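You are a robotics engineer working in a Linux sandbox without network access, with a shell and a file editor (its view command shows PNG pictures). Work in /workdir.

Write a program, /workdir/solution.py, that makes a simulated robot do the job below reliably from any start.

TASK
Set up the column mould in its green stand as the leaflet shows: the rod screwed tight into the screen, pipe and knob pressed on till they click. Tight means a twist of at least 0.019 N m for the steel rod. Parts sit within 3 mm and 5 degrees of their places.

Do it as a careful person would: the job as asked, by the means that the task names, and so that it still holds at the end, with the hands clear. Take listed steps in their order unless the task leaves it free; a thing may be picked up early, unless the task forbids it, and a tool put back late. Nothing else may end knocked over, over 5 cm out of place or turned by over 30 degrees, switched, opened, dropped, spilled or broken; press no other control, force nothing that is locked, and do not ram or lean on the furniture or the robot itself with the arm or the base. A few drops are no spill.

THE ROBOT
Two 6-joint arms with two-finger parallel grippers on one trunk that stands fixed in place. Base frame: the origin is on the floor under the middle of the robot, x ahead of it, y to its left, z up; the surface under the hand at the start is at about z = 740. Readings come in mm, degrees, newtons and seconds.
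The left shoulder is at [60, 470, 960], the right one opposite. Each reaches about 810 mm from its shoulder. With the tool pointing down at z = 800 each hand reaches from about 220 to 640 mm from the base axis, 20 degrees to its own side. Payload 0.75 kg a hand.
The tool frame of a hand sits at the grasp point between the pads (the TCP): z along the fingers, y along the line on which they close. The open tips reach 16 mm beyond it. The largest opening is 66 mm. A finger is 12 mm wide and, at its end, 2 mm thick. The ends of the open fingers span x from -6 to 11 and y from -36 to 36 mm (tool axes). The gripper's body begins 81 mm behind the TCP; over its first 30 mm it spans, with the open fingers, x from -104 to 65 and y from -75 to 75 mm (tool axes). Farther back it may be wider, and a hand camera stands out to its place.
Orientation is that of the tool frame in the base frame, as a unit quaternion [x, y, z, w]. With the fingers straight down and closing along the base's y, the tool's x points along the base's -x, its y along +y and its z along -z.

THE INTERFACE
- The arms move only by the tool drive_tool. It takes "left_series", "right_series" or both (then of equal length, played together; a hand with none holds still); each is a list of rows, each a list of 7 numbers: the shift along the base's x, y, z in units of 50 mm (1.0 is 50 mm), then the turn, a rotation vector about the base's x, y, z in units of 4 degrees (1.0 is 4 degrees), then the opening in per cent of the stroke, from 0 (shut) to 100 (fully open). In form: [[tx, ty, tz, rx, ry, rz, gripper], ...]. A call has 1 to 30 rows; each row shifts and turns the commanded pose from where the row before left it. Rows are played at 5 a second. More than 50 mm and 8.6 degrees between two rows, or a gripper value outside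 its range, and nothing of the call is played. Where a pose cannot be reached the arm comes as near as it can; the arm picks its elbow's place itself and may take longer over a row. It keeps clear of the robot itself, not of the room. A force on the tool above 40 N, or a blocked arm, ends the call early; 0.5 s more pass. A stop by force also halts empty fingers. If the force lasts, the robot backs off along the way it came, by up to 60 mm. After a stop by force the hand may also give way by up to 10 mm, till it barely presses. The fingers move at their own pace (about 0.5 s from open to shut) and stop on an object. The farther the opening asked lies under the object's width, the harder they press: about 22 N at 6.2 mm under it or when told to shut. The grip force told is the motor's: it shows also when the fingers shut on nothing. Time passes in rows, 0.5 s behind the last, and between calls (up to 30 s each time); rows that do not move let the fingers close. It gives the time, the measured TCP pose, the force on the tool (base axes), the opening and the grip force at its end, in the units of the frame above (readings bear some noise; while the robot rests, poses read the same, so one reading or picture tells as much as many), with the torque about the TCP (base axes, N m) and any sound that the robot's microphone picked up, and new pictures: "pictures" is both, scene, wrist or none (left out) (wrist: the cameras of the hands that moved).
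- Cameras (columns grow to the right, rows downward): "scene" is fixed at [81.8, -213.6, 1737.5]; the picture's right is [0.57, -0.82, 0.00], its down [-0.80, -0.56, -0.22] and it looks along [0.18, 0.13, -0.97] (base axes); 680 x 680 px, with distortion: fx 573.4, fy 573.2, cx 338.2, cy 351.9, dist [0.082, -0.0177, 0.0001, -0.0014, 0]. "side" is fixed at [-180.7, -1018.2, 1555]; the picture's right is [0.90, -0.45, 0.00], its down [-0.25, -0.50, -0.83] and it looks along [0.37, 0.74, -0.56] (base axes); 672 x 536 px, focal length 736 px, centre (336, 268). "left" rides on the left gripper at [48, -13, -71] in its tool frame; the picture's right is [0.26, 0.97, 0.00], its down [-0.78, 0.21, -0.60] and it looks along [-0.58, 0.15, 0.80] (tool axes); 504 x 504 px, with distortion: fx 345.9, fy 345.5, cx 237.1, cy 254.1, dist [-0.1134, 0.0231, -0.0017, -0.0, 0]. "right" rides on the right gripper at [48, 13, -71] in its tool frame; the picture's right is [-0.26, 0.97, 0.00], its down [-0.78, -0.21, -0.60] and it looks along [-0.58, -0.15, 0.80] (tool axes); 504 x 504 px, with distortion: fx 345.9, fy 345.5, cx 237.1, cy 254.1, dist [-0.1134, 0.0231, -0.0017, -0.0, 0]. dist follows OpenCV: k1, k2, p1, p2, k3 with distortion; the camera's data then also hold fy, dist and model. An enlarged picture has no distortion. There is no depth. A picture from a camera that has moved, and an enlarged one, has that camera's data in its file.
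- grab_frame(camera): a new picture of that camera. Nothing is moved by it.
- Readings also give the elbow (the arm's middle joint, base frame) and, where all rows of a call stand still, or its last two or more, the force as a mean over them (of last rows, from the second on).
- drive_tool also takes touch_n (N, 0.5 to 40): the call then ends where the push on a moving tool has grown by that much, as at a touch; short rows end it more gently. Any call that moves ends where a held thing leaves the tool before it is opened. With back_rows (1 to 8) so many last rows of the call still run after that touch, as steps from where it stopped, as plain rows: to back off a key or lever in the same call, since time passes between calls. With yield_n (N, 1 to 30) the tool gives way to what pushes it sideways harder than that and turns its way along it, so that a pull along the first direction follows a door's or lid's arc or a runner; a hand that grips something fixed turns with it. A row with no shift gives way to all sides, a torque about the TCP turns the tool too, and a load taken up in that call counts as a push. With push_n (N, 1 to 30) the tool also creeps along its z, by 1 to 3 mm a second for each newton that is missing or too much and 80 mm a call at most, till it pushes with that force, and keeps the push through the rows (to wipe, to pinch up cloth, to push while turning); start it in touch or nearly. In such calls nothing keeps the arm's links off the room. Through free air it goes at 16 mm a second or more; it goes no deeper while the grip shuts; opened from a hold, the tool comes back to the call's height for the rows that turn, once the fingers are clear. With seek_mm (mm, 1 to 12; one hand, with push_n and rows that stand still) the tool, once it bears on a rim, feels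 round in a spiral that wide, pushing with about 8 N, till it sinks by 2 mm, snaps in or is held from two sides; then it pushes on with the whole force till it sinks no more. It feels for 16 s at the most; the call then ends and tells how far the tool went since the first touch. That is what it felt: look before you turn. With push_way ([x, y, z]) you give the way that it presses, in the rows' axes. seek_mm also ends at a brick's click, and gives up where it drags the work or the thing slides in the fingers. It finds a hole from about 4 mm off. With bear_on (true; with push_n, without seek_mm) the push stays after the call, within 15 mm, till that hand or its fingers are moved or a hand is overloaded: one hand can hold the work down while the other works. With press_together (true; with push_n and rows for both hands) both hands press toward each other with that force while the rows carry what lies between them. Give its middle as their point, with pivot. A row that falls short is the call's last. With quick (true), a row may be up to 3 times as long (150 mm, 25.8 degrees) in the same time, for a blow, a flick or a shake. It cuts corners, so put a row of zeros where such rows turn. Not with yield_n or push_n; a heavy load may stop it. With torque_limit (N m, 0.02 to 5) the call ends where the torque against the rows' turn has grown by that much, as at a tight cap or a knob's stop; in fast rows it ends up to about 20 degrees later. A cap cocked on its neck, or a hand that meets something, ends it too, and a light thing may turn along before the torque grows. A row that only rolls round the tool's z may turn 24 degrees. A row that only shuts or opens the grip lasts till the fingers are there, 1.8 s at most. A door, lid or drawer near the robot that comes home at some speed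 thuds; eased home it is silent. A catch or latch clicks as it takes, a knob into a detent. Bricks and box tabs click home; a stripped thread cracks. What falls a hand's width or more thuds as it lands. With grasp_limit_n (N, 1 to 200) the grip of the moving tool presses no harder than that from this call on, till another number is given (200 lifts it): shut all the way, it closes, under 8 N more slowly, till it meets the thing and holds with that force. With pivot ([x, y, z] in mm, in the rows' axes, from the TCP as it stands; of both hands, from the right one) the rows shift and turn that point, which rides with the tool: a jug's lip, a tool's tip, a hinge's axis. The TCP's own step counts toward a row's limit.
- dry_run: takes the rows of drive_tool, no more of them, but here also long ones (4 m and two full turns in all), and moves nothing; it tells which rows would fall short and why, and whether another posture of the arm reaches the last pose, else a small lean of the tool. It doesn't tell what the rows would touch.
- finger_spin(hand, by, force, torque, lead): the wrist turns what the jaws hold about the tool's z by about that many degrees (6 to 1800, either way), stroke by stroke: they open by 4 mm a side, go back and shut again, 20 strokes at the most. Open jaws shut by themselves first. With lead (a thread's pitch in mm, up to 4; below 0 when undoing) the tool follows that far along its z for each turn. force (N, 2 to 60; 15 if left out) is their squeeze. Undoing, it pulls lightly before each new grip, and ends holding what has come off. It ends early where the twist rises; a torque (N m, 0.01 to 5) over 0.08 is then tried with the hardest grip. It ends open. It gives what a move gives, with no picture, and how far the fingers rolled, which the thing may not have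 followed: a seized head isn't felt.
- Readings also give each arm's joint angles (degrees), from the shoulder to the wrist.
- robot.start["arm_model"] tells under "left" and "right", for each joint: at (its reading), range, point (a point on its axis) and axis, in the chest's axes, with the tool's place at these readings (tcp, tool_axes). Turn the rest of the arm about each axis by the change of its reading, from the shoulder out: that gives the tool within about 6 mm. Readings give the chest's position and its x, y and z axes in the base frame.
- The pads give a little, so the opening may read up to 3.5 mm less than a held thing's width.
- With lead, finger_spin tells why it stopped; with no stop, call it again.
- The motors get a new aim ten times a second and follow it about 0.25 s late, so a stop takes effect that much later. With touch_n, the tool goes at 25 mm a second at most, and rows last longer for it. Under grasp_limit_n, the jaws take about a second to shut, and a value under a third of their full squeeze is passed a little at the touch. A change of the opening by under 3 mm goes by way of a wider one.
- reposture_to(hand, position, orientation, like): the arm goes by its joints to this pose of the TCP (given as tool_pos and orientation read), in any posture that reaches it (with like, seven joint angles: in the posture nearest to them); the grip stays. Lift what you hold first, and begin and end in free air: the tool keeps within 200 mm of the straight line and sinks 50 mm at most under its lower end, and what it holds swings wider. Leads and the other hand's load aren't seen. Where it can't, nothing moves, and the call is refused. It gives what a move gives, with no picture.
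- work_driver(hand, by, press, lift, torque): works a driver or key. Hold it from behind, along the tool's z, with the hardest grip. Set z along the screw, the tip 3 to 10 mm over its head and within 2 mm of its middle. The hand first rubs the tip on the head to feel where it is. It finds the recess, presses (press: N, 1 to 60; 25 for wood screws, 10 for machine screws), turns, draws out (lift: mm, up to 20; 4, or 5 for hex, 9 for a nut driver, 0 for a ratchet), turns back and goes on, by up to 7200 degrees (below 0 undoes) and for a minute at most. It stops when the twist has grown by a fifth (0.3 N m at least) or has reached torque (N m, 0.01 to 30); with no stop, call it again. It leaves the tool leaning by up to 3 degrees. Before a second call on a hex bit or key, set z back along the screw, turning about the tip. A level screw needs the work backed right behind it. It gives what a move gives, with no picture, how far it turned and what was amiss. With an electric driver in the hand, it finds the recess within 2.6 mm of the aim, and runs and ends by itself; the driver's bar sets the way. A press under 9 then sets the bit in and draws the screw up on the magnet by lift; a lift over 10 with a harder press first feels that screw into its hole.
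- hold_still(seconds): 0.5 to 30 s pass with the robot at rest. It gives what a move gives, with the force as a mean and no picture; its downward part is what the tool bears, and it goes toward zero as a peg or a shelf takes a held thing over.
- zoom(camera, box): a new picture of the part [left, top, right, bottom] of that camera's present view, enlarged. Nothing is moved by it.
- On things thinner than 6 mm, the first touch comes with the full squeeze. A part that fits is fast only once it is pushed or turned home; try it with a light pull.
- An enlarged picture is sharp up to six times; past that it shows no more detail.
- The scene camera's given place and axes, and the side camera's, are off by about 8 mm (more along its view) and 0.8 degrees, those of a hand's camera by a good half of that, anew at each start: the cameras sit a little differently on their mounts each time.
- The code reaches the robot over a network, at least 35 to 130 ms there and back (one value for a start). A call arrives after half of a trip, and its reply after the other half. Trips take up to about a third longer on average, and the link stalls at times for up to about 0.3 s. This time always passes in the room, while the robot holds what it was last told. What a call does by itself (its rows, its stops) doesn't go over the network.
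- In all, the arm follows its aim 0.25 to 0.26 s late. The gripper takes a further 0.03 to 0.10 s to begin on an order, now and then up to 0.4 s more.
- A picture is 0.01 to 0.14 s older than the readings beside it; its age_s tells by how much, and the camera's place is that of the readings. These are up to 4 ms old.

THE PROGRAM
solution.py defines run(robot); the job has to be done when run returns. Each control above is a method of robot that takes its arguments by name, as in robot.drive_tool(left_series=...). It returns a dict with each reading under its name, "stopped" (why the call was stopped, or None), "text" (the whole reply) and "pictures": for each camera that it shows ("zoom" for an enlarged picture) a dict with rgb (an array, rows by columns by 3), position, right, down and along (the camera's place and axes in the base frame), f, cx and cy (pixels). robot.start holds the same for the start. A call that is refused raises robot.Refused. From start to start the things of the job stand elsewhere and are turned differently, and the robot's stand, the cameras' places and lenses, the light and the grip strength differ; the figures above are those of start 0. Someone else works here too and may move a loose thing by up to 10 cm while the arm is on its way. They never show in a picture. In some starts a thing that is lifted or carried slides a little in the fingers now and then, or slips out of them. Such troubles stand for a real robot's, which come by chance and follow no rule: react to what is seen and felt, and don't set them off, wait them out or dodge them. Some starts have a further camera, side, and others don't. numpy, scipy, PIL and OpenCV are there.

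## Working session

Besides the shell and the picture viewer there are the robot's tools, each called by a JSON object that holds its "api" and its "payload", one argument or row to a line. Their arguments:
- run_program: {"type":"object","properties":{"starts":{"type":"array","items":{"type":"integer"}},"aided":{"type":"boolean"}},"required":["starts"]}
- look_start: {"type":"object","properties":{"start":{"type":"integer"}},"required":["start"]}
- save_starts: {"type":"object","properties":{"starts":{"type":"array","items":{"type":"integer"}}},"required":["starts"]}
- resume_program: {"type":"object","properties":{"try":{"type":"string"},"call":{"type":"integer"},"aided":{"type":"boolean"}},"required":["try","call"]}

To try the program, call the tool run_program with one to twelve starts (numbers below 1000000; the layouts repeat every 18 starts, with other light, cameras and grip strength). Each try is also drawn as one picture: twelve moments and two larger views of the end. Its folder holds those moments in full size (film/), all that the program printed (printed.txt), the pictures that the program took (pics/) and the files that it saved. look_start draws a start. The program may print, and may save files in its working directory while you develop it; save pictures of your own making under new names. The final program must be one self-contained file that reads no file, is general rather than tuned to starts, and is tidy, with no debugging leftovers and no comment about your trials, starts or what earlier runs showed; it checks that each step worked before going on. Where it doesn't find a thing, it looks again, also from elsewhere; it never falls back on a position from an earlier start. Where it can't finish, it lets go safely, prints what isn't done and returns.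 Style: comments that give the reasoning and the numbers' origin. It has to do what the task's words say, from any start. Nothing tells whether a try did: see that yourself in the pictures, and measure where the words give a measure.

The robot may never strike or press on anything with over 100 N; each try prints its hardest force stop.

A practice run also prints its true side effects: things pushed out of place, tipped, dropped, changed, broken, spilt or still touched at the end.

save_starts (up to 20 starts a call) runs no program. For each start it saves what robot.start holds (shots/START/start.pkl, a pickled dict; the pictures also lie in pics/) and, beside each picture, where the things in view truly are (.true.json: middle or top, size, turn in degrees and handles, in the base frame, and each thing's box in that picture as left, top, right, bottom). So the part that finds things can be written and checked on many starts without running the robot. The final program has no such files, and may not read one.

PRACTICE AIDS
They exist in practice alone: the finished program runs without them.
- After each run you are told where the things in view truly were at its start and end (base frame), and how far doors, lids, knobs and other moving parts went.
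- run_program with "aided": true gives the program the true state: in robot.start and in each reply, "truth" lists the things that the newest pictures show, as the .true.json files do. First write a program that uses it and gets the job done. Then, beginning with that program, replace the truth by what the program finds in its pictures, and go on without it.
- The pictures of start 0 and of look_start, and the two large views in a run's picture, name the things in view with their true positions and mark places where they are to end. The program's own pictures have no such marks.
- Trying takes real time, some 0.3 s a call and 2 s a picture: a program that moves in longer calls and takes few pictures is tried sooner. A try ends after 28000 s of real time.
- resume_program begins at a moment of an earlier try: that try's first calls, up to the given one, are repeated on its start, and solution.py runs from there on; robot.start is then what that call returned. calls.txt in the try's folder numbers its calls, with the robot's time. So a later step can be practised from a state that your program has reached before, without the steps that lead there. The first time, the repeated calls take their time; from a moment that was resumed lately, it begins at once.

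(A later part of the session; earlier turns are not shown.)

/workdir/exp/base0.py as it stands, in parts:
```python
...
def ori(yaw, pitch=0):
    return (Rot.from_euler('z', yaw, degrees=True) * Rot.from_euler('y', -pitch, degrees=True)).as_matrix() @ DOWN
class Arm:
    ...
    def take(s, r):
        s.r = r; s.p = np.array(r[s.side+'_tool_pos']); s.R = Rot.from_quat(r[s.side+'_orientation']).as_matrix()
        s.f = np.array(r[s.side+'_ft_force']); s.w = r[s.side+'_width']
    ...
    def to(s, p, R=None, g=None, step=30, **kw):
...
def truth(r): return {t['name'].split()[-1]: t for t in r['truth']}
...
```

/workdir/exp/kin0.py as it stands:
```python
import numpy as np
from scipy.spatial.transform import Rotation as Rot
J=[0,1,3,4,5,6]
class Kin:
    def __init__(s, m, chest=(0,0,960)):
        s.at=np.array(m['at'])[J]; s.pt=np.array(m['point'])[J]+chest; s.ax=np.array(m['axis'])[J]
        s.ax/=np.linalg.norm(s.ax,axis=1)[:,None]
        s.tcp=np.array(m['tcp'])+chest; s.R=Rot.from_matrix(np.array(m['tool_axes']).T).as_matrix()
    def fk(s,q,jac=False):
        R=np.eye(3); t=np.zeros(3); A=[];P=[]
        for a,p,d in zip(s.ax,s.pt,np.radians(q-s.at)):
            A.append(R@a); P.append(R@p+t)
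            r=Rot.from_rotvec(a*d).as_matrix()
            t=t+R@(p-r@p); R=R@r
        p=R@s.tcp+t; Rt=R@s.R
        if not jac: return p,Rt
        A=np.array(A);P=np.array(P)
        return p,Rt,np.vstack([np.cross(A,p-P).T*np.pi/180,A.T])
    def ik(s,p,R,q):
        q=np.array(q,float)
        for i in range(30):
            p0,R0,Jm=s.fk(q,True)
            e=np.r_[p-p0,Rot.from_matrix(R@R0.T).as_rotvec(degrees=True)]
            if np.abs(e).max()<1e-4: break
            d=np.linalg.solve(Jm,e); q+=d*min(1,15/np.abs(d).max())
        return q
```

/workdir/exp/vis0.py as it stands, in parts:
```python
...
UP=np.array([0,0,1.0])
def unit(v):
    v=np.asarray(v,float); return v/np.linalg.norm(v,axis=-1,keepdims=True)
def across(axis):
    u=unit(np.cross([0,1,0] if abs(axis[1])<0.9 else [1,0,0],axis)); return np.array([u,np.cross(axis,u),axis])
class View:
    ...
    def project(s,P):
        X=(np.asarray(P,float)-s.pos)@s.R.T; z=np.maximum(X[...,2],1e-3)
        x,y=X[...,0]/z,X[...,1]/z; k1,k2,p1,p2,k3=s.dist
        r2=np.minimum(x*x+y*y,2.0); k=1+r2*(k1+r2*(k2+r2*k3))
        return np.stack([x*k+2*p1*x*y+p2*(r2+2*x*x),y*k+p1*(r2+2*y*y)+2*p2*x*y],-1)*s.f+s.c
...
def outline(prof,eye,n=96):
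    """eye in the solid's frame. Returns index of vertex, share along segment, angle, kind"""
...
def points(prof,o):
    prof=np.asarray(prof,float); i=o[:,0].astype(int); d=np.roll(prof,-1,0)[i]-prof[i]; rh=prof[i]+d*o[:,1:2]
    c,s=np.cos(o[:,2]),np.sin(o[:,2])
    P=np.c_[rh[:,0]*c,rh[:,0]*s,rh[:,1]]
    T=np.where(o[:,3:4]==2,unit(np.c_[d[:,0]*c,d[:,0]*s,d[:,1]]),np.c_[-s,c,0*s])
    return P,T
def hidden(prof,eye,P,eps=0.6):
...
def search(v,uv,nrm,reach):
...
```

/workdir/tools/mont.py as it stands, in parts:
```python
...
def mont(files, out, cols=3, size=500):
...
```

View /workdir/tmp/a.png

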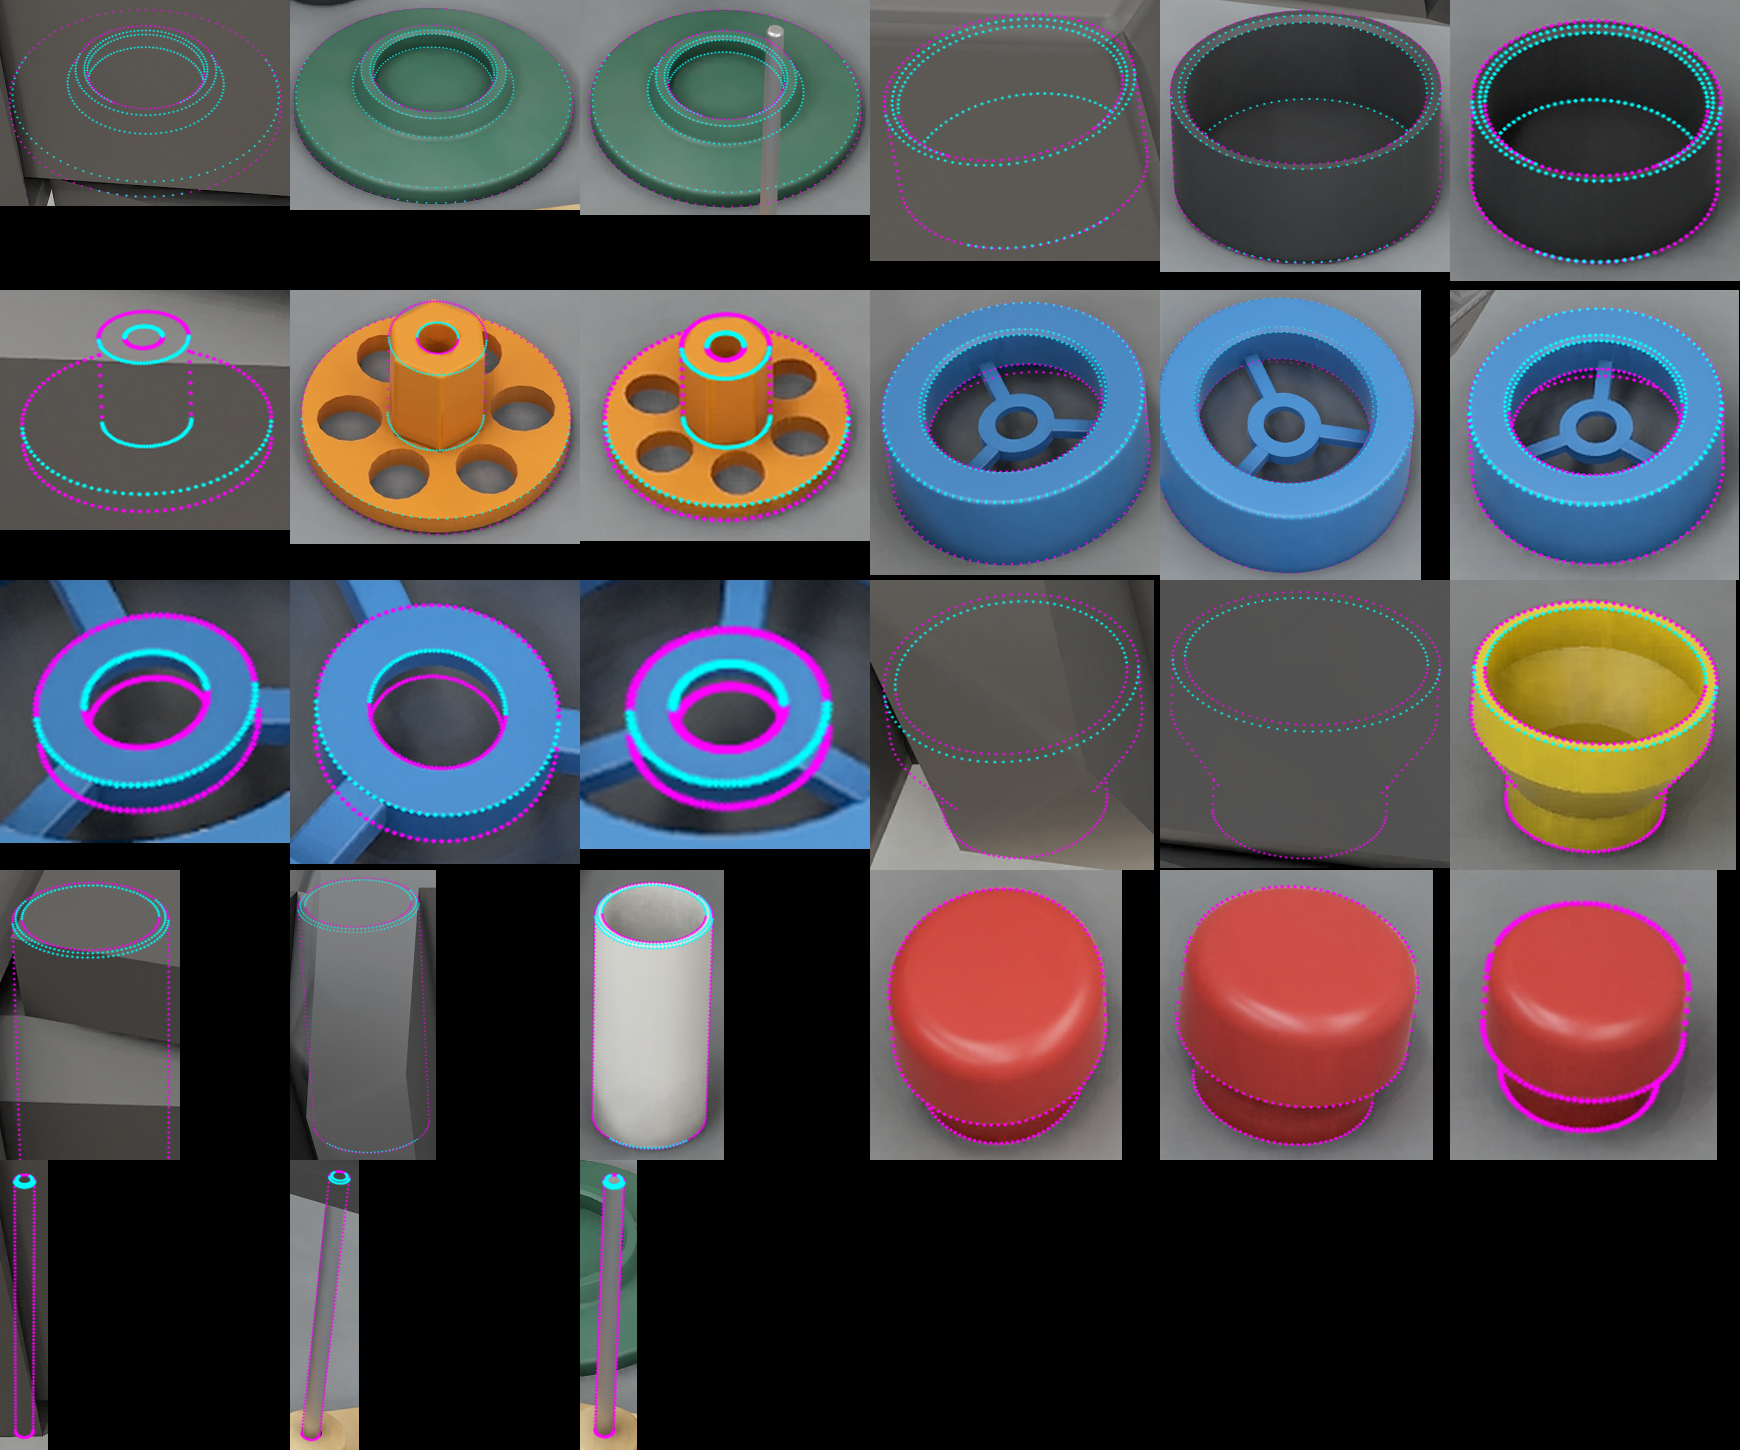

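```bash
cd /workdir; cat >> exp/vis0.py <<'EOF'
PROF={
'stand':[(0,0),(69.3,0),(70,.7),(70,6.8),(69.4,8),(68,9.1),(40,15),(36,23.6),(35.2,24),(31.5,24),(30,22.5),(30,14),(0,14)],
'cup':[(0,0),(28.3,0),(29.3,1),(29.3,26),(27.5,26),(26.3,24.8),(26.3,4),(0,4)],
'screen':[(0,0),(22,0),(22,4),(7.9,4),(7.9,22),(3.4,22),(3.4,8),(0,8)],
'guide':[(26.5,0),(29.3,0),(29.3,20.6),(28.9,21),(21,21),(20,20),(20,9),(26.5,9)],
'collar':[(16.5,0),(19.3,0),(19.3,10),(29.3,26),(29.3,40),(26.6,40),(26.6,27),(16.5,11)],
'pipe':[(23,0),(25,0),(26,1),(26,109),(25,110),(23,110)],
'knob':[(0,0),(11,0),(11,8),(14,9),(14,18.2),(13.5,20.1),(12.1,21.5),(10.2,22),(0,22)],
'rod':[(0,0),(3,0),(3,8),(4,8),(4,174.2),(3.2,175),(0,175)],
}
def fit(v,prof,c,ax,reaches=(25,18,12,8,5,4,3,2,2),sig=(30,0.1),others=()):
    c=np.array(c,float); ax=unit(ax); c0,ax0=c.copy(),ax.copy()
    for reach in reaches:
        B=across(ax); eye=B@(v.pos-c); o=outline(prof,eye)
        if reach>4: o=o[o[:,3]!=1]
        P,T=points(prof,o); ok=~hidden(prof,eye,P); P=P@B; T=T@B
        for pr,cc,aa in others:
            Bo=across(aa); ok&=~hidden(pr,Bo@(v.pos-cc),(P+c-cc)@Bo.T)
        uv=v.project(P+c); H,W=v.rgb.shape[:2]; ok&=(uv>3).all(1)&(uv<[W-4,H-4]).all(1)
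        ok[ok]&=~v.blind[uv[ok,1].astype(int),uv[ok,0].astype(int)]
        o,P,T,uv=o[ok],P[ok],T[ok],uv[ok]
        n=unit(v.project(P+c+0.1*T)-uv)[:,::-1]*[1,-1]; d,g=search(v,uv,n,reach)
        mv=[np.eye(3)[i]+0*P for i in range(3)]+[np.cross(B[i],P) for i in range(2)]
        Jm=np.stack([((v.project(P+c+1e-3*m)-uv)*n).sum(1)/1e-3 for m in mv],1)
        pw=np.r_[[1/sig[0]]*3,[1/(sig[1] if reach<8 else sig[1]/10)]*2]; pr=np.r_[c0-c,B[:2]@np.cross(ax,ax0)]; x=np.zeros(5)
        for s in (reach/2,reach/3,reach/5,reach/5):
            w=np.minimum(g/8,1)*np.where(o[:,3]==1,0.3,1)/(1+((d-Jm@x)/s)**2)
            x=np.linalg.lstsq(np.vstack([Jm*w[:,None],np.diag(pw)]),np.r_[d*w,pr*pw],rcond=None)[0]
        c=c+x[:3]; ax=Rot.from_rotvec(x[3:]@B[:2]).apply(ax)
    good=(np.abs(d)<1)&(g>3)
    return c,ax,good[o[:,3]!=1].mean(),(uv,good)
def overlay(v,*dbg):
    im=(255*(v.rgb[...,::-1]/255)**0.7).astype(np.uint8).copy()
    for uv,good in dbg:
        for p,k in zip(uv,good): cv2.circle(im,tuple(np.rint(p*16).astype(int)),12,(255,255,0) if k else (255,0,255),-1,cv2.LINE_AA,4)
    return im
EOF
python3 - <<'EOF'
import sys; sys.path[:0]=['exp','tools']
from base0 import *; from vis0 import *; from mont import mont
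log=pickle.load(open('runs/004_start0/log.pkl','rb')); T=truth(log[0]['read']); ims=[]
T={'stand':[402,-37,740],'guide':[285,-298,740],'screen':[324,-408,740],'knob':[402,-410,740]}
for l in log:
    v=View(l['pic']); c0=np.array(T[l['tag']],float)
    c,ax,q,dbg=fit(v,PROF[l['tag']],c0,UP); r=l['read']; p=np.array(r['right_tool_pos'])
    E=Rot.align_vectors([UP],[ax])[0]; pt=E.apply(p-c)+c0
    print(l['tag'],p,'dc',c-c0,'tilt',np.degrees(ax[:2]),'q%.2f'%q,'true-read tcp',pt-p); ims.append(overlay(v,dbg))
mont([ims[i] for i in (0,4,-3,-2)],'tmp/a.png',4,400)
EOF
```

```text
stand [403.7 -37.8 998.8] dc [ 2.16 -2.64  8.04] tilt [-2.82 -0.83] q0.95 true-read tcp [10.16  6.27 -8.37]
stand [402.4 -37.9 928.9] dc [ 1.8  -2.45  6.9 ] tilt [-2.56 -0.47] q0.94 true-read tcp [ 6.34  3.93 -7.04]
stand [401.  -39.1 885.7] dc [ 0.99 -1.55  6.24] tilt [-2.12 -0.48] q0.87 true-read tcp [ 4.16  2.72 -6.26]
stand [401.9 -37.2 854.4] dc [ 0.65 -0.15  6.37] tilt [-0.58  1.  ] q0.99 true-read tcp [ 0.44 -1.74 -6.38]
stand [401.5 -36.8 804.7] dc [-1.42  0.28  0.12] tilt [3.54 2.36] q0.31 true-read tcp [-2.56 -2.94 -0.25]
stand [397.3 -42.6 826.8] dc [0.77 0.68 7.74] tilt [-0.63  0.99] q0.95 true-read tcp [ 0.09 -2.04 -7.8 ]
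stand [398.1 -41.5 829.1] dc [0.88 0.8  7.04] tilt [-0.57  0.95] q0.95 true-read tcp [-0.06 -2.16 -7.09]
stand [399.9 -41.5 831.2] dc [0.88 0.76 7.28] tilt [-0.61  0.97] q0.97 true-read tcp [ 0.01 -2.18 -7.36]
stand [401.  -41.  832.9] dc [0.82 0.57 7.15] tilt [-0.61  0.97] q0.97 true-read tcp [ 0.1  -2.02 -7.23]
stand [403.4 -41.  835. ] dc [0.77 0.48 7.24] tilt [-0.63  0.97] q0.97 true-read tcp [ 0.19 -1.96 -7.34]
stand [405.4 -39.1 840.1] dc [1.41 0.98 8.99] tilt [-0.66  0.93] q0.96 true-read tcp [-0.36 -2.46 -9.08]
stand [405.6 -38.7 841.2] dc [0.7  0.23 7.1 ] tilt [-0.6  1. ] q0.96 true-read tcp [ 0.28 -1.87 -7.18]
stand [405.  -39.6 839.9] dc [0.7  0.3  7.05] tilt [-0.6  1. ] q0.97 true-read tcp [ 0.26 -1.92 -7.14]
stand [403.3 -40.8 837.2] dc [0.73 0.38 7.21] tilt [-0.62  0.96] q0.97 true-read tcp [ 0.24 -1.9  -7.3 ]
stand [401.8 -40.7 835.4] dc [0.97 0.33 7.11] tilt [-0.59  0.95] q0.97 true-read tcp [-0.06 -1.79 -7.18]
stand [400.2 -41.4 833.7] dc [0.54 0.55 7.07] tilt [-0.59  0.94] q0.97 true-read tcp [ 0.36 -1.97 -7.15]
stand [399.2 -40.8 833.8] dc [0.87 0.86 7.24] tilt [-0.61  0.96] q0.96 true-read tcp [ 0.06 -2.32 -7.3 ]
stand [399.7 -38.9 836.3] dc [0.84 0.84 7.58] tilt [-0.65  0.93] q0.97 true-read tcp [ 0.17 -2.29 -7.61]
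stand [400.3 -36.4 839.7] dc [0.73 0.35 7.07] tilt [-0.63  0.99] q0.98 true-read tcp [ 0.28 -1.95 -7.06]
stand [400.4 -35.1 841.5] dc [0.92 0.31 7.28] tilt [-0.66  1.01] q0.98 true-read tcp [ 0.16 -1.97 -7.25]
stand [401.  -32.8 845. ] dc [0.81 0.24 7.34] tilt [-0.66  1.01] q0.99 true-read tcp [ 0.31 -1.96 -7.27]
stand [401.  -32.7 845.1] dc [0.8  0.16 7.39] tilt [-0.64  1.03] q0.99 true-read tcp [ 0.3  -1.92 -7.32]
stand [400.2 -33.5 843.8] dc [ 0.67 -0.    7.2 ] tilt [-0.59  1.09] q0.98 true-read tcp [ 0.32 -1.84 -7.13]
stand [399.  -35.  840.4] dc [0.69 0.18 7.04] tilt [-0.6   1.05] q0.96 true-read tcp [ 0.28 -1.89 -6.99]
stand [398.6 -37.  837.5] dc [0.68 0.72 7.39] tilt [-0.6   0.99] q0.98 true-read tcp [ 0.26 -2.28 -7.38]
stand [398.1 -39.5 834.1] dc [0.85 0.29 6.91] tilt [-0.62  0.99] q0.97 true-read tcp [ 0.09 -1.8  -6.93]
stand [398.  -39.6 834.1] dc [0.98 0.45 7.04] tilt [-0.6   0.98] q0.97 true-read tcp [-0.07 -1.94 -7.05]
stand [398.  -39.7 834.2] dc [1.01 0.44 7.  ] tilt [-0.62  0.96] q0.97 true-read tcp [-0.06 -1.9  -7.01]
stand [397.8 -41.  834.4] dc [1.18 0.55 7.09] tilt [-0.67  1.  ] q0.96 true-read tcp [-0.16 -2.07 -7.13]
stand [397.9 -41.2 835.6] dc [0.9  0.63 7.48] tilt [-0.61  0.99] q0.96 true-read tcp [ 0.04 -2.15 -7.53]
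stand [397.7 -41.4 836.6] dc [0.91 0.52 7.14] tilt [-0.61  0.97] q0.97 true-read tcp [ 0.04 -2.04 -7.18]
stand [397.9 -41.3 837. ] dc [0.81 0.52 7.15] tilt [-0.59  0.96] q0.97 true-read tcp [ 0.12 -2.02 -7.19]
stand [398.2 -40.8 837.2] dc [0.98 0.53 7.29] tilt [-0.59  0.97] q0.96 true-read tcp [-0.05 -2.05 -7.34]
stand [399.  -39.8 837.4] dc [0.88 0.56 7.18] tilt [-0.63  0.96] q0.95 true-read tcp [ 0.11 -2.08 -7.21]
stand [399.2 -39.6 837.5] dc [0.87 0.54 7.22] tilt [-0.65  0.96] q0.97 true-read tcp [ 0.15 -2.05 -7.25]
stand [399.2 -39.2 837.3] dc [0.84 0.2  6.69] tilt [-0.6   1.02] q0.96 true-read tcp [ 0.11 -1.81 -6.72]
stand [400.9 -40.2 882.3] dc [ 2.4  -1.59  6.04] tilt [-3.18  0.34] q0.89 true-read tcp [ 5.17  0.79 -6.07]
stand [399.6 -38.8 883.3] dc [ 0.92 -2.34  7.3 ] tilt [-0.66 -0.67] q0.95 true-read tcp [ 0.65  3.95 -7.29]
stand [401.1 -38.5 894. ] dc [ 1.66 -2.65  5.43] tilt [ 1.27 -0.44] q0.88 true-read tcp [-4.94  3.78 -5.54]
guide [ 284.9 -297.   859.3] dc [ 3.22 -1.17  4.22] tilt [-1.82  2.99] q0.85 true-read tcp [ 0.43 -4.83 -4.22]
screen [ 324.7 -406.5  859.2] dc [ 0.56 -2.64  5.96] tilt [0.07 1.38] q0.92 true-read tcp [-0.69 -0.09 -5.89]
knob [ 401.6 -408.   859.3] dc [ 0.68 -1.9   4.03] tilt [-0.15  0.06] q1.00 true-read tcp [-0.37  1.78 -4.03]
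```

View /workdir/tmp/a.png

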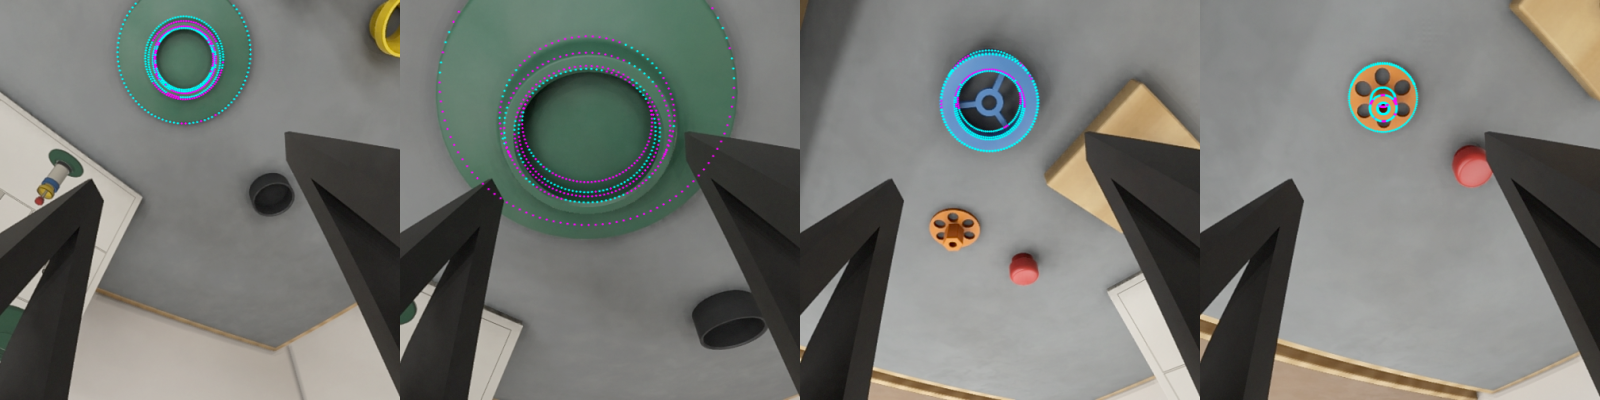

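```bash
cd /workdir; cat exp/base0.py exp/kin0.py > solution.py; cat >> solution.py <<'EOF'
def run(robot):
    R = Arm(robot,'right'); L = Arm(robot,'left')
    L.to([*L.p[:2],1090]); L.to([330,620,1090],ori(25)); R.to([*R.p[:2],1060])
    K=Kin(robot.start['arm_model']['right']); log=[]
    for pi,(p,Rm) in enumerate((([560,-600,850],ori(-15)),([360,-550,830],ori(-15)),([560,-600,980],ori(-15)),([640,-630,900],ori(-15,30)))):
        R.to(p,Rm); q0=K.ik(np.array(p,float),Rm,np.array(R.r['right_joint angles'])[J])
        def rec(tag,qc):
            qm=K.ik(R.p,R.R,qc); log.append((pi,tag,R.r['time'],qc.copy(),qm,np.array(R.r['right_joint angles'])[J],R.f,R.r['right_torque']))
        rec(-1,q0)
        for t in (0.5,1,3):
            R.take(robot.hold_still(seconds=t)); rec(-1,q0)
        for j in range(6):
            for d in (2,4,5,4.5,4,3.5,3,2.5,2,1.5,1,0,-2,-1.5,-1,-0.5,0,0.5,1,1.5,2,0):
                qc=q0.copy(); qc[j]+=d*(-1 if j in (1,2) else 1)
                R.to(*K.fk(qc)); rec(j,qc); R.take(robot.hold_still(seconds=1.0)); rec(j+10,qc)
    pickle.dump(log,open('log.pkl','wb'))
EOF
```

```text
(no output)
```

{"api": "run_program", "payload": {
  "starts": [16],
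  "aided": true
}}

```text
start 16: the program ran to its end; ended at 1350 s after 1075 calls; force stops 0; side effects: none; picture: runs/006_start16/film.png
truly, at the start (base frame, mm): iron stand middle [359.0, -23.0, 752.0], turned -81.0 degrees; end cup middle [270.0, 114.0, 753.0], turned 130.0 degrees; flower screen middle [391.0, 122.0, 751.0], turned -98.0 degrees; rod guide middle [395.0, -340.0, 750.0], turned 106.0 degrees; pouring collar middle [352.0, 241.0, 760.0], turned 177.0 degrees; steel rod middle [410.0, -169.0, 843.0], turned -85.0 degrees; mould pipe middle [471.0, 111.0, 795.0], turned -31.0 degrees; pull knob middle [484.0, -38.0, 751.0], turned -9.0 degrees; rod holder middle [410.0, -169.0, 764.0], turned -85.0 degrees; column mould leaflet middle [699.0, -103.0, 873.0], turned -94.0 degrees
truly, at the end (base frame, mm): iron stand middle [359.0, -23.0, 752.0], turned -81.0 degrees; end cup middle [270.0, 114.0, 753.0], turned 130.0 degrees; flower screen middle [391.0, 122.0, 751.0], turned -98.0 degrees; rod guide middle [395.0, -340.0, 750.0], turned 106.0 degrees; pouring collar middle [352.0, 241.0, 760.0], turned 177.0 degrees; steel rod middle [410.0, -169.0, 843.0], turned -85.0 degrees; mould pipe middle [471.0, 111.0, 795.0], turned -31.0 degrees; pull knob middle [484.0, -38.0, 751.0], turned -9.0 degrees
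```

```bash
cd /workdir; python3 -c "import matplotlib; print(matplotlib.__version__)"; python3 - <<'EOF'
import pickle,numpy as np
np.set_printoptions(precision=2, suppress=True, linewidth=220)
log=pickle.load(open('runs/006_start16/log.pkl','rb'))
print('d    ',np.array((2,4,5,4.5,4,3.5,3,2.5,2,1.5,1,0,-2,-1.5,-1,-0.5,0,0.5,1,1.5,2,0)))
for pi in range(4):
    L=[l for l in log if l[0]==pi]; print('posture',L[0][3])
    for l in L[:4:3]: print('   t',l[2],l[3]-l[4])
    for j in range(6):
        if pi==0: print(j,'now',np.array([(l[3]-l[4])[j] for l in L if l[1]==j]))
        print(j,'+1s',np.array([(l[3]-l[4])[j] for l in L if l[1]==j+10]))
EOF
```

```text
d     [ 2.   4.   5.   4.5  4.   3.5  3.   2.5  2.   1.5  1.   0.  -2.  -1.5 -1.  -0.5  0.   0.5  1.   1.5  2.   0. ]
posture [-14.57  39.2   71.31  -0.    69.53   0.39]
   t 10.3 [ 0.29  1.32 -1.28 -0.99 -0.05  0.93]
   t 16.7 [ 0.39  0.99 -0.83 -0.98 -0.18  1.03]
0 now [0.62 0.67 0.6  0.17 0.17 0.19 0.22 0.22 0.12 0.15 0.18 0.2  0.23 0.64 0.65 0.61 0.57 0.72 0.65 0.68 0.67 0.28]
0 +1s [0.57 0.57 0.51 0.18 0.19 0.21 0.23 0.24 0.14 0.16 0.2  0.24 0.25 0.61 0.64 0.59 0.54 0.67 0.63 0.66 0.64 0.33]
1 now [-1.55 -1.83 -1.96 -1.29 -0.79 -0.28  0.28  0.77  0.82  1.04  1.04  1.27  1.24  0.53  0.09 -0.45 -0.88 -1.44 -1.56 -1.65 -1.58  0.53]
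1 +1s [-1.57 -1.75 -1.88 -1.28 -0.73 -0.26  0.26  0.68  0.79  1.03  0.94  0.9   0.99  0.53  0.07 -0.49 -0.88 -1.48 -1.53 -1.52 -1.57  0.51]
2 now [-1.25 -0.99 -0.8  -0.27 -0.28 -0.37 -0.13 -0.24  0.09 -0.21  0.05 -0.22 -0.35 -0.88 -1.03 -0.67 -0.72 -0.72 -1.11 -0.66 -0.63 -0.35]
2 +1s [-1.11 -0.78 -0.49 -0.54 -0.32 -0.41 -0.12 -0.44 -0.05 -0.29 -0.19 -0.6  -0.44 -0.72 -1.02 -0.58 -0.65 -0.74 -0.94 -0.65 -0.64 -0.44]
3 now [-1.01 -0.87 -0.98 -1.24 -1.6  -1.26 -1.4  -1.51 -1.59 -1.34 -1.61 -1.51 -1.53 -1.16 -1.26 -0.88 -1.02 -1.27 -1.23 -0.87 -0.88 -1.65]
3 +1s [-1.13 -0.97 -0.98 -1.24 -1.6  -1.26 -1.4  -1.39 -1.58 -1.24 -1.61 -1.5  -1.53 -1.28 -1.38 -0.9  -1.02 -1.25 -1.23 -0.87 -0.98 -1.65]
4 now [ 0.22 -0.22  0.14 -0.43 -0.42 -0.54 -0.74 -0.6  -0.68 -0.68 -0.84 -0.74 -0.54 -0.1   0.08  0.17  0.14  0.16  0.4  -0.24  0.13 -0.89]
4 +1s [ 0.25 -0.26  0.19 -0.4  -0.44 -0.56 -0.84 -0.43 -0.7  -0.67 -0.92 -0.62 -0.55  0.04  0.1   0.2  -0.    0.18  0.25 -0.26  0.15 -0.87]
5 now [1.41 1.2  1.39 0.89 0.69 0.2  0.65 0.48 0.68 0.5  0.88 0.85 1.05 1.01 1.25 1.35 1.35 1.56 1.24 1.   1.37 0.58]
5 +1s [1.36 1.03 1.39 0.78 0.69 0.73 0.65 0.64 0.79 0.48 0.99 0.85 1.06 0.93 1.25 1.02 1.35 1.03 1.25 0.99 1.12 0.69]
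posture [-14.92   8.71 127.84   0.    43.49   0.03]
   t 346.0 [ 0.8  -0.31  0.42 -1.72 -1.34  1.98]
   t 352.4 [ 0.82  0.01 -0.05 -1.73 -1.2   2.  ]
0 +1s [1.06 1.08 1.35 0.87 0.61 0.74 0.8  0.91 0.8  0.83 0.84 0.83 0.46 0.91 0.96 1.19 0.95 0.91 1.12 0.86 1.09 0.87]
1 +1s [ 0.14  0.14  0.05  0.58  1.07  1.54  1.81  1.94  2.13  1.93  1.8   1.86  1.89  1.35  0.88  0.45  0.05  0.01  0.02  0.01 -0.08  1.92]
2 +1s [-0.48 -0.44 -0.56 -0.14  0.06 -0.07 -0.    0.01  0.07 -0.09  0.04 -0.08 -0.01 -0.42 -0.57 -0.34 -0.56 -0.52 -0.48 -0.42 -0.34  0.31]
3 +1s [-1.15 -1.59 -1.26 -1.92 -1.82 -1.77 -1.95 -1.94 -2.12 -1.78 -1.77 -1.8  -1.79 -1.45 -1.78 -1.28 -1.61 -1.11 -1.44 -1.78 -1.44 -1.99]
4 +1s [-0.77 -0.79 -1.19 -1.14 -1.35 -1.31 -1.49 -1.58 -1.56 -1.12 -1.15 -1.27 -1.41 -1.05 -0.59 -0.75 -1.23 -0.69 -1.07 -0.52 -0.93 -1.46]
5 +1s [2.65 1.94 2.37 1.91 1.91 1.83 1.92 1.89 1.98 2.04 1.87 2.18 2.03 2.42 2.94 3.04 2.28 2.49 1.95 2.34 2.17 2.24]
posture [-14.57  33.9   55.35  -0.    90.8    0.39]
   t 681.9 [ 0.78  0.93 -1.09 -1.39  0.2   0.95]
   t 688.2 [ 0.73  0.63 -0.42 -1.39 -0.17  0.89]
0 +1s [0.69 0.73 0.67 0.29 0.32 0.35 0.36 0.36 0.4  0.29 0.36 0.35 0.37 0.65 0.79 0.81 0.81 0.82 0.64 0.64 0.7  0.37]
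1 +1s [-1.96 -2.1  -2.39 -1.82 -1.14 -0.69 -0.24  0.11  0.57  0.49  0.31  0.42  0.4  -0.21 -0.58 -1.03 -1.53 -2.03 -2.13 -2.14 -2.23 -0.22]
2 +1s [ 0.92  0.88  0.71  1.    0.99  0.91  0.93  1.11  0.58  0.65  0.29  0.8   0.33  0.04 -0.04  0.27  0.64  0.11  0.09  0.18  0.88  0.59]
3 +1s [-0.92 -1.11 -1.15 -1.43 -1.24 -1.5  -1.2  -1.46 -1.28 -1.31 -1.34 -1.53 -1.42 -1.05 -1.14 -1.11 -1.17 -1.26 -0.76 -0.95 -0.91 -1.06]
4 +1s [-0.78 -0.42 -0.35 -1.07 -0.73 -1.15 -0.95 -0.81 -1.08 -1.06 -1.36 -1.46 -0.83 -0.64 -0.45 -0.18 -0.87 -0.67 -0.49 -0.48 -0.32 -1.38]
5 +1s [0.65 0.56 0.9  0.38 0.15 0.2  0.27 0.11 0.06 0.33 0.03 0.38 0.24 0.43 0.58 0.61 0.98 0.7  0.75 0.9  0.57 0.3 ]
posture [-15.5   34.54  74.99   0.39  40.52  -0.77]
   t 1016.1 [ 0.43 -0.01  0.56 -2.27 -1.55  2.23]
   t 1022.5 [ 0.51 -0.06  0.37 -2.32 -1.2   2.23]
0 +1s [0.87 0.62 0.67 0.32 0.39 0.48 0.45 0.33 0.43 0.34 0.45 0.28 0.5  0.69 0.56 0.72 0.62 0.6  0.62 0.57 0.49 0.35]
1 +1s [-1.77 -1.89 -1.88 -1.25 -0.74 -0.2   0.16  0.61  0.9   0.61  0.8   0.88  0.88  0.32 -0.2  -0.66 -1.08 -1.47 -1.82 -1.88 -1.75  0.24]
2 +1s [-0.49 -0.72 -0.77 -0.11 -0.33 -0.2   0.1  -0.05  0.05  0.09 -0.27 -0.5  -0.27 -0.55 -0.58 -0.53 -0.98 -0.81 -0.79 -0.86 -0.96 -0.06]
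3 +1s [-2.08 -1.69 -2.3  -2.36 -2.56 -1.73 -2.19 -2.61 -2.95 -2.38 -2.64 -2.53 -2.57 -2.38 -2.31 -1.97 -2.4  -2.1  -1.66 -2.13 -2.33 -2.19]
4 +1s [-0.19 -0.28 -0.05 -0.34 -0.36 -0.72 -0.54 -1.   -0.61 -1.21 -0.84 -0.51 -0.52 -0.13 -0.02 -0.02  0.22 -0.02 -0.05 -0.19 -0.08 -0.6 ]
5 +1s [1.76 1.82 2.   1.81 1.61 1.57 1.42 1.23 2.09 2.09 1.61 1.46 1.89 2.41 2.59 2.3  2.2  2.54 2.58 2.75 1.94 1.87]Traceback (most recent call last):
  File "<string>", line 1, in <module>
    import matplotlib; print(matplotlib.__version__)
    ^^^^^^^^^^^^^^^^^
ModuleNotFoundError: No module named 'matplotlib'
```

```bash
cd /workdir; python3 - <<'EOF'
import pickle,numpy as np
np.set_printoptions(precision=2, suppress=True, linewidth=220)
log=pickle.load(open('runs/006_start16/log.pkl','rb'))
st=pickle.load(open('shots/16/start.pkl','rb')); print(st['right_orientation'],st['left_orientation'])
L=[l for l in log if l[0]==0]
for l in L[:20]: print(l[1],l[2],l[3]-L[0][3],l[4],l[5],l[6])
for l in [l for l in L if l[1]%10==5][:14]: print(l[1],l[2],l[3]-L[0][3],l[4],l[5],l[6])
EOF
```

```text
[0.0, 1.0, -0.005, -0.004] [0.0, 1.0, 0.004, -0.004]
-1 10.3 [0. 0. 0. 0. 0. 0.] [-14.86  37.88  72.59   0.98  69.58  -0.55] [-14.8  37.9  72.5   0.9  69.7  -0.6] [-16.9   5.7  -0.7]
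-1 11.4 [0. 0. 0. 0. 0. 0.] [-14.91  38.1   72.33   0.97  69.74  -0.59] [-14.9  38.1  72.3   0.9  69.7  -0.6] [-16.5   5.9   0.3]
-1 13.1 [0. 0. 0. 0. 0. 0.] [-14.92  38.08  72.36   0.98  69.61  -0.6 ] [-14.9  38.1  72.2   0.9  69.7  -0.6] [-13.8   4.8   1.3]
-1 16.7 [0. 0. 0. 0. 0. 0.] [-14.96  38.21  72.14   0.98  69.71  -0.64] [-14.9  38.2  72.1   0.9  69.8  -0.6] [-10.8   3.3   1.3]
0 17.5 [2. 0. 0. 0. 0. 0.] [-13.19  38.21  72.15   0.98  69.68  -0.48] [-13.2  38.2  72.1   1.   69.8  -0.4] [0.  0.2 3. ]
10 19.2 [2. 0. 0. 0. 0. 0.] [-13.14  38.29  72.06   0.97  69.8   -0.42] [-13.1  38.3  72.1   1.   69.7  -0.4] [-0.9 -0.3  3.1]
0 20.0 [4. 0. 0. 0. 0. 0.] [-11.23  38.22  72.2    0.97  69.72  -0.37] [-11.2  38.3  72.1   1.   69.7  -0.4] [-4.9  0.1  1.6]
10 21.6 [4. 0. 0. 0. 0. 0.] [-11.14  38.33  72.11   0.97  69.71  -0.38] [-11.1  38.3  72.1   1.   69.7  -0.4] [-3.3  0.5  2.5]
0 22.4 [5. 0. 0. 0. 0. 0.] [-10.17  38.31  72.13   0.97  69.69  -0.23] [-10.2  38.3  72.1   1.   69.7  -0.3] [-3.4  0.1  3.2]
10 24.1 [5. 0. 0. 0. 0. 0.] [-10.08  38.38  72.05   0.97  69.7   -0.25] [-10.1  38.3  72.1   1.   69.7  -0.3] [-8.4  0.6  2.6]
0 25.0 [4.5 0.  0.  0.  0.  0. ] [-10.24  38.37  72.08   0.97  69.68  -0.52] [-10.2  38.4  72.1   1.   69.7  -0.5] [-2.8  1.3  1.3]
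10 26.6 [4.5 0.  0.  0.  0.  0. ] [-10.25  38.37  72.12   0.97  69.64  -0.42] [-10.3  38.4  72.1   1.   69.7  -0.4] [-3.1  0.7  2. ]
0 27.4 [4. 0. 0. 0. 0. 0.] [-10.74  38.34  72.15   0.97  69.64  -0.57] [-10.8  38.4  72.1   1.   69.7  -0.5] [-4.6  0.8  2.4]
10 29.0 [4. 0. 0. 0. 0. 0.] [-10.76  38.36  72.15   0.97  69.63  -0.59] [-10.8  38.4  72.1   1.   69.7  -0.5] [-5.4  1.2  1.9]
0 29.9 [3.5 0.  0.  0.  0.  0. ] [-11.26  38.41  72.07   0.97  69.66  -0.5 ] [-11.3  38.4  72.1   1.   69.7  -0.5] [-4.8  1.1  2.2]
10 31.5 [3.5 0.  0.  0.  0.  0. ] [-11.28  38.44  72.07   0.97  69.64  -0.53] [-11.3  38.4  72.1   1.   69.7  -0.5] [-4.5  1.6  1.4]
0 32.3 [3. 0. 0. 0. 0. 0.] [-11.78  38.37  72.18   0.97  69.59  -0.58] [-11.8  38.4  72.1   1.   69.7  -0.6] [-5.   2.   2.4]
10 34.0 [3. 0. 0. 0. 0. 0.] [-11.8   38.39  72.18   0.97  69.57  -0.59] [-11.8  38.5  72.1   1.   69.7  -0.6] [-4.5  0.7  1.4]
0 34.8 [2.5 0.  0.  0.  0.  0. ] [-12.29  38.43  72.1    0.97  69.62  -0.5 ] [-12.3  38.5  72.1   1.   69.7  -0.5] [-5.9  2.   2. ]
10 36.4 [2.5 0.  0.  0.  0.  0. ] [-12.31  38.53  71.94   0.96  69.79  -0.51] [-12.3  38.5  72.    1.   69.7  -0.5] [-6.9  1.9  1.7]
5 290.1 [0. 0. 0. 0. 0. 2.] [-15.11  39.1   71.68   1.24  70.11   0.98] [-15.1  39.1  71.8   1.2  70.    1. ] [-1.8 -0.4  0.3]
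15 291.7 [0. 0. 0. 0. 0. 2.] [-15.13  39.05  71.7    1.38  70.03   1.03] [-15.1  39.1  71.7   1.3  70.    1.2] [-7.4  1.3 -0.1]
5 292.8 [0. 0. 0. 0. 0. 4.] [-15.08  39.05  71.73   1.28  69.97   3.19] [-15.1  39.1  71.7   1.3  70.    3.1] [ 4.7 -2.   1.5]
15 294.4 [0. 0. 0. 0. 0. 4.] [-15.08  39.03  71.78   1.16  69.92   3.36] [-15.1  39.1  71.7   1.1  70.    3.3] [ 3.9 -1.7  1.3]
5 295.2 [0. 0. 0. 0. 0. 5.] [-15.09  39.04  71.78   1.28  69.92   4.  ] [-15.1  39.1  71.7   1.2  70.    4.1] [ 4.5 -0.8  0.8]
15 296.9 [0. 0. 0. 0. 0. 5.] [-15.09  39.03  71.82   1.28  69.89   4.  ] [-15.1  39.1  71.8   1.2  69.9   4.1] [ 4.4 -0.8  1.1]
5 297.7 [0.  0.  0.  0.  0.  4.5] [-15.09  39.04  71.83   1.28  69.87   3.99] [-15.1  39.1  71.8   1.2  69.9   4.1] [ 2.6 -1.7  2. ]
15 299.3 [0.  0.  0.  0.  0.  4.5] [-15.1   39.02  71.87   1.28  69.86   4.1 ] [-15.1  39.1  71.8   1.2  69.9   4.1] [ 2.6 -1.6  1.4]
5 300.1 [0. 0. 0. 0. 0. 4.] [-15.11  39.03  71.84   1.4   69.88   3.7 ] [-15.1  39.1  71.8   1.3  69.9   3.7] [-7.4  3.  -1.4]
15 301.8 [0. 0. 0. 0. 0. 4.] [-15.11  39.08  71.71   1.4   69.96   3.7 ] [-15.1  39.1  71.7   1.3  69.9   3.7] [-7.6  2.4 -0.6]
5 302.6 [0.  0.  0.  0.  0.  3.5] [-15.09  39.07  71.71   1.16  69.94   3.69] [-15.1  39.1  71.7   1.1  69.9   3.7] [ 4.6 -2.1  2.6]
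15 304.2 [0.  0.  0.  0.  0.  3.5] [-15.11  39.08  71.72   1.28  69.94   3.16] [-15.1  39.1  71.8   1.2  69.9   3.2] [ 1.9 -1.3  0.5]
5 305.1 [0. 0. 0. 0. 0. 3.] [-15.07  39.08  71.75   1.27  69.92   2.74] [-15.1  39.1  71.8   1.3  69.9   2.7] [ 1.5 -0.1  0.7]
15 306.7 [0. 0. 0. 0. 0. 3.] [-15.07  39.08  71.75   1.27  69.92   2.74] [-15.1  39.1  71.8   1.3  69.9   2.7] [ 1.7 -0.2 -0.3]
```

```bash
cd /workdir; python3 - <<'EOF'
import sys; sys.path[:0]=['exp','tools']
from base0 import *; from vis0 import *; from mont import mont
ims=[]
for side in ('right','left'):
    acc=0
    for s in range(18):
        st=pickle.load(open(f'shots/{s}/start.pkl','rb')); v=View(st['pictures'][side])
        R=Rot.from_quat(st[side+'_orientation']).as_matrix()
        if s<3: print(side,R.T@(v.pos-st[side+'_tool_pos']),(v.R@R).round(4).tolist(),st[side+'_width'])
        g=cv2.cvtColor(v.rgb,cv2.COLOR_RGB2GRAY); acc=acc+cv2.Canny(cv2.GaussianBlur(g,(0,0),1),20,50)*(cv2.erode(g,np.ones((7,7)))<40)/4
        if s in (1,5): ims.append(overlay(v))
    ims.append(cv2.cvtColor(acc.clip(0,255).astype(np.uint8),cv2.COLOR_GRAY2BGR))
mont(ims,'tmp/a.png',3,504)
EOF
```

```text
right [ 48.22  13.41 -71.37] [[-0.2573, 0.9663, -0.0], [-0.7762, -0.2067, -0.5957], [-0.5756, -0.1533, 0.8032]] 65.9
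right [ 47.33  12.91 -70.9 ] [[-0.2559, 0.9667, -0.0003], [-0.776, -0.2056, -0.5962], [-0.5764, -0.1524, 0.8028]] 65.9
right [ 47.77  13.33 -71.23] [[-0.2566, 0.9665, 0.0019], [-0.776, -0.2048, -0.5966], [-0.5762, -0.1546, 0.8025]] 65.9
left [ 47.92 -13.25 -70.58] [[0.2556, 0.9668, 0.0001], [-0.7749, 0.2049, -0.5979], [-0.5781, 0.1527, 0.8016]] 65.8
left [ 48.57 -13.47 -70.9 ] [[0.255, 0.9669, -0.0009], [-0.7762, 0.2042, -0.5965], [-0.5766, 0.1528, 0.8026]] 66.0
left [ 48.34 -13.54 -70.88] [[0.2555, 0.9668, 0.0025], [-0.775, 0.2063, -0.5973], [-0.578, 0.1507, 0.802]] 65.9
```

View /workdir/tmp/a.png

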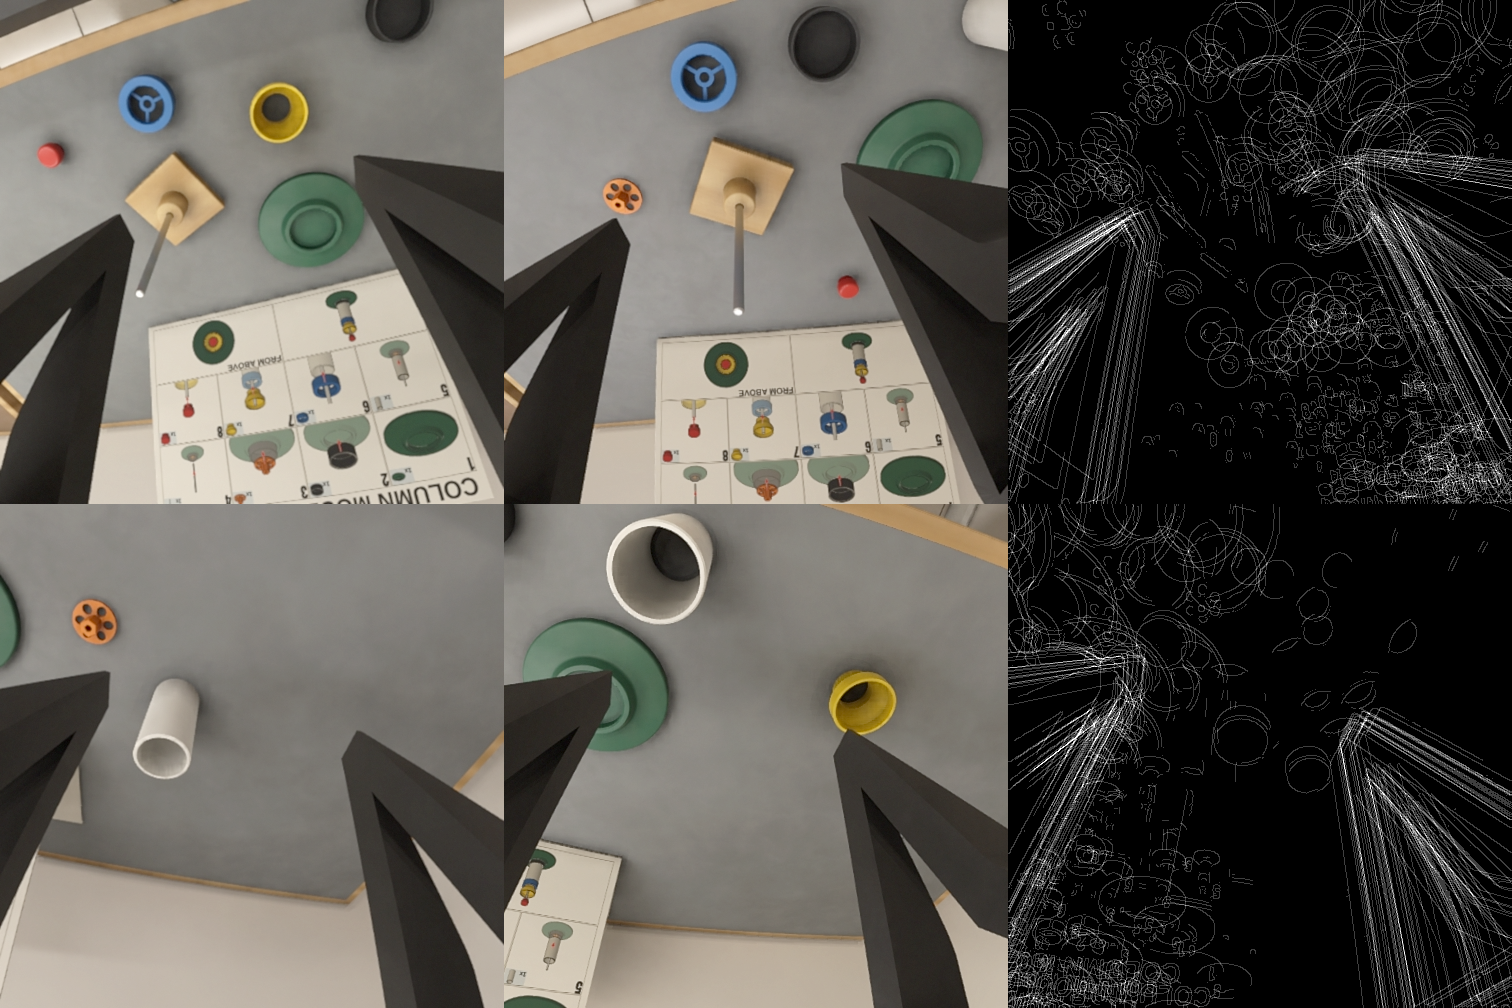

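{"api": "save_starts", "payload": {
  "starts": [18,19,20,21,22,23,24,25,26,27,28,29,30,31,32,33,34,35,36,37]
}}

```text
shots/18: start.pkl, pics/000_scene.true.json, pics/000_right.true.json, pics/000_left.true.json, pics/000_side.true.json
shots/19: start.pkl, pics/000_scene.true.json, pics/000_right.true.json, pics/000_left.true.json, pics/000_side.true.json
shots/20: start.pkl, pics/000_scene.true.json, pics/000_right.true.json, pics/000_left.true.json, pics/000_side.true.json
shots/21: start.pkl, pics/000_scene.true.json, pics/000_right.true.json, pics/000_left.true.json, pics/000_side.true.json
shots/22: start.pkl, pics/000_scene.true.json, pics/000_right.true.json, pics/000_left.true.json, pics/000_side.true.json
shots/23: start.pkl, pics/000_scene.true.json, pics/000_right.true.json, pics/000_left.true.json, pics/000_side.true.json
shots/24: start.pkl, pics/000_scene.true.json, pics/000_right.true.json, pics/000_left.true.json, pics/000_side.true.json
shots/25: start.pkl, pics/000_scene.true.json, pics/000_right.true.json, pics/000_left.true.json, pics/000_side.true.json
shots/26: start.pkl, pics/000_scene.true.json, pics/000_right.true.json, pics/000_left.true.json, pics/000_side.true.json
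shots/27: start.pkl, pics/000_scene.true.json, pics/000_right.true.json, pics/000_left.true.json, pics/000_side.true.json
shots/28: start.pkl, pics/000_scene.true.json, pics/000_right.true.json, pics/000_left.true.json, pics/000_side.true.json
shots/29: start.pkl, pics/000_scene.true.json, pics/000_right.true.json, pics/000_left.true.json, pics/000_side.true.json
shots/30: start.pkl, pics/000_scene.true.json, pics/000_right.true.json, pics/000_left.true.json, pics/000_side.true.json
shots/31: start.pkl, pics/000_scene.true.json, pics/000_right.true.json, pics/000_left.true.json, pics/000_side.true.json
shots/32: start.pkl, pics/000_scene.true.json, pics/000_right.true.json, pics/000_left.true.json, pics/000_side.true.json
shots/33: start.pkl, pics/000_scene.true.json, pics/000_right.true.json, pics/000_left.true.json, pics/000_side.true.json
shots/34: start.pkl, pics/000_scene.true.json, pics/000_right.true.json, pics/000_left.true.json, pics/000_side.true.json
shots/35: start.pkl, pics/000_scene.true.json, pics/000_right.true.json, pics/000_left.true.json, pics/000_side.true.json
shots/36: start.pkl, pics/000_scene.true.json, pics/000_right.true.json, pics/000_left.true.json, pics/000_side.true.json
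shots/37: start.pkl, pics/000_scene.true.json, pics/000_right.true.json, pics/000_left.true.json, pics/000_side.true.json
```

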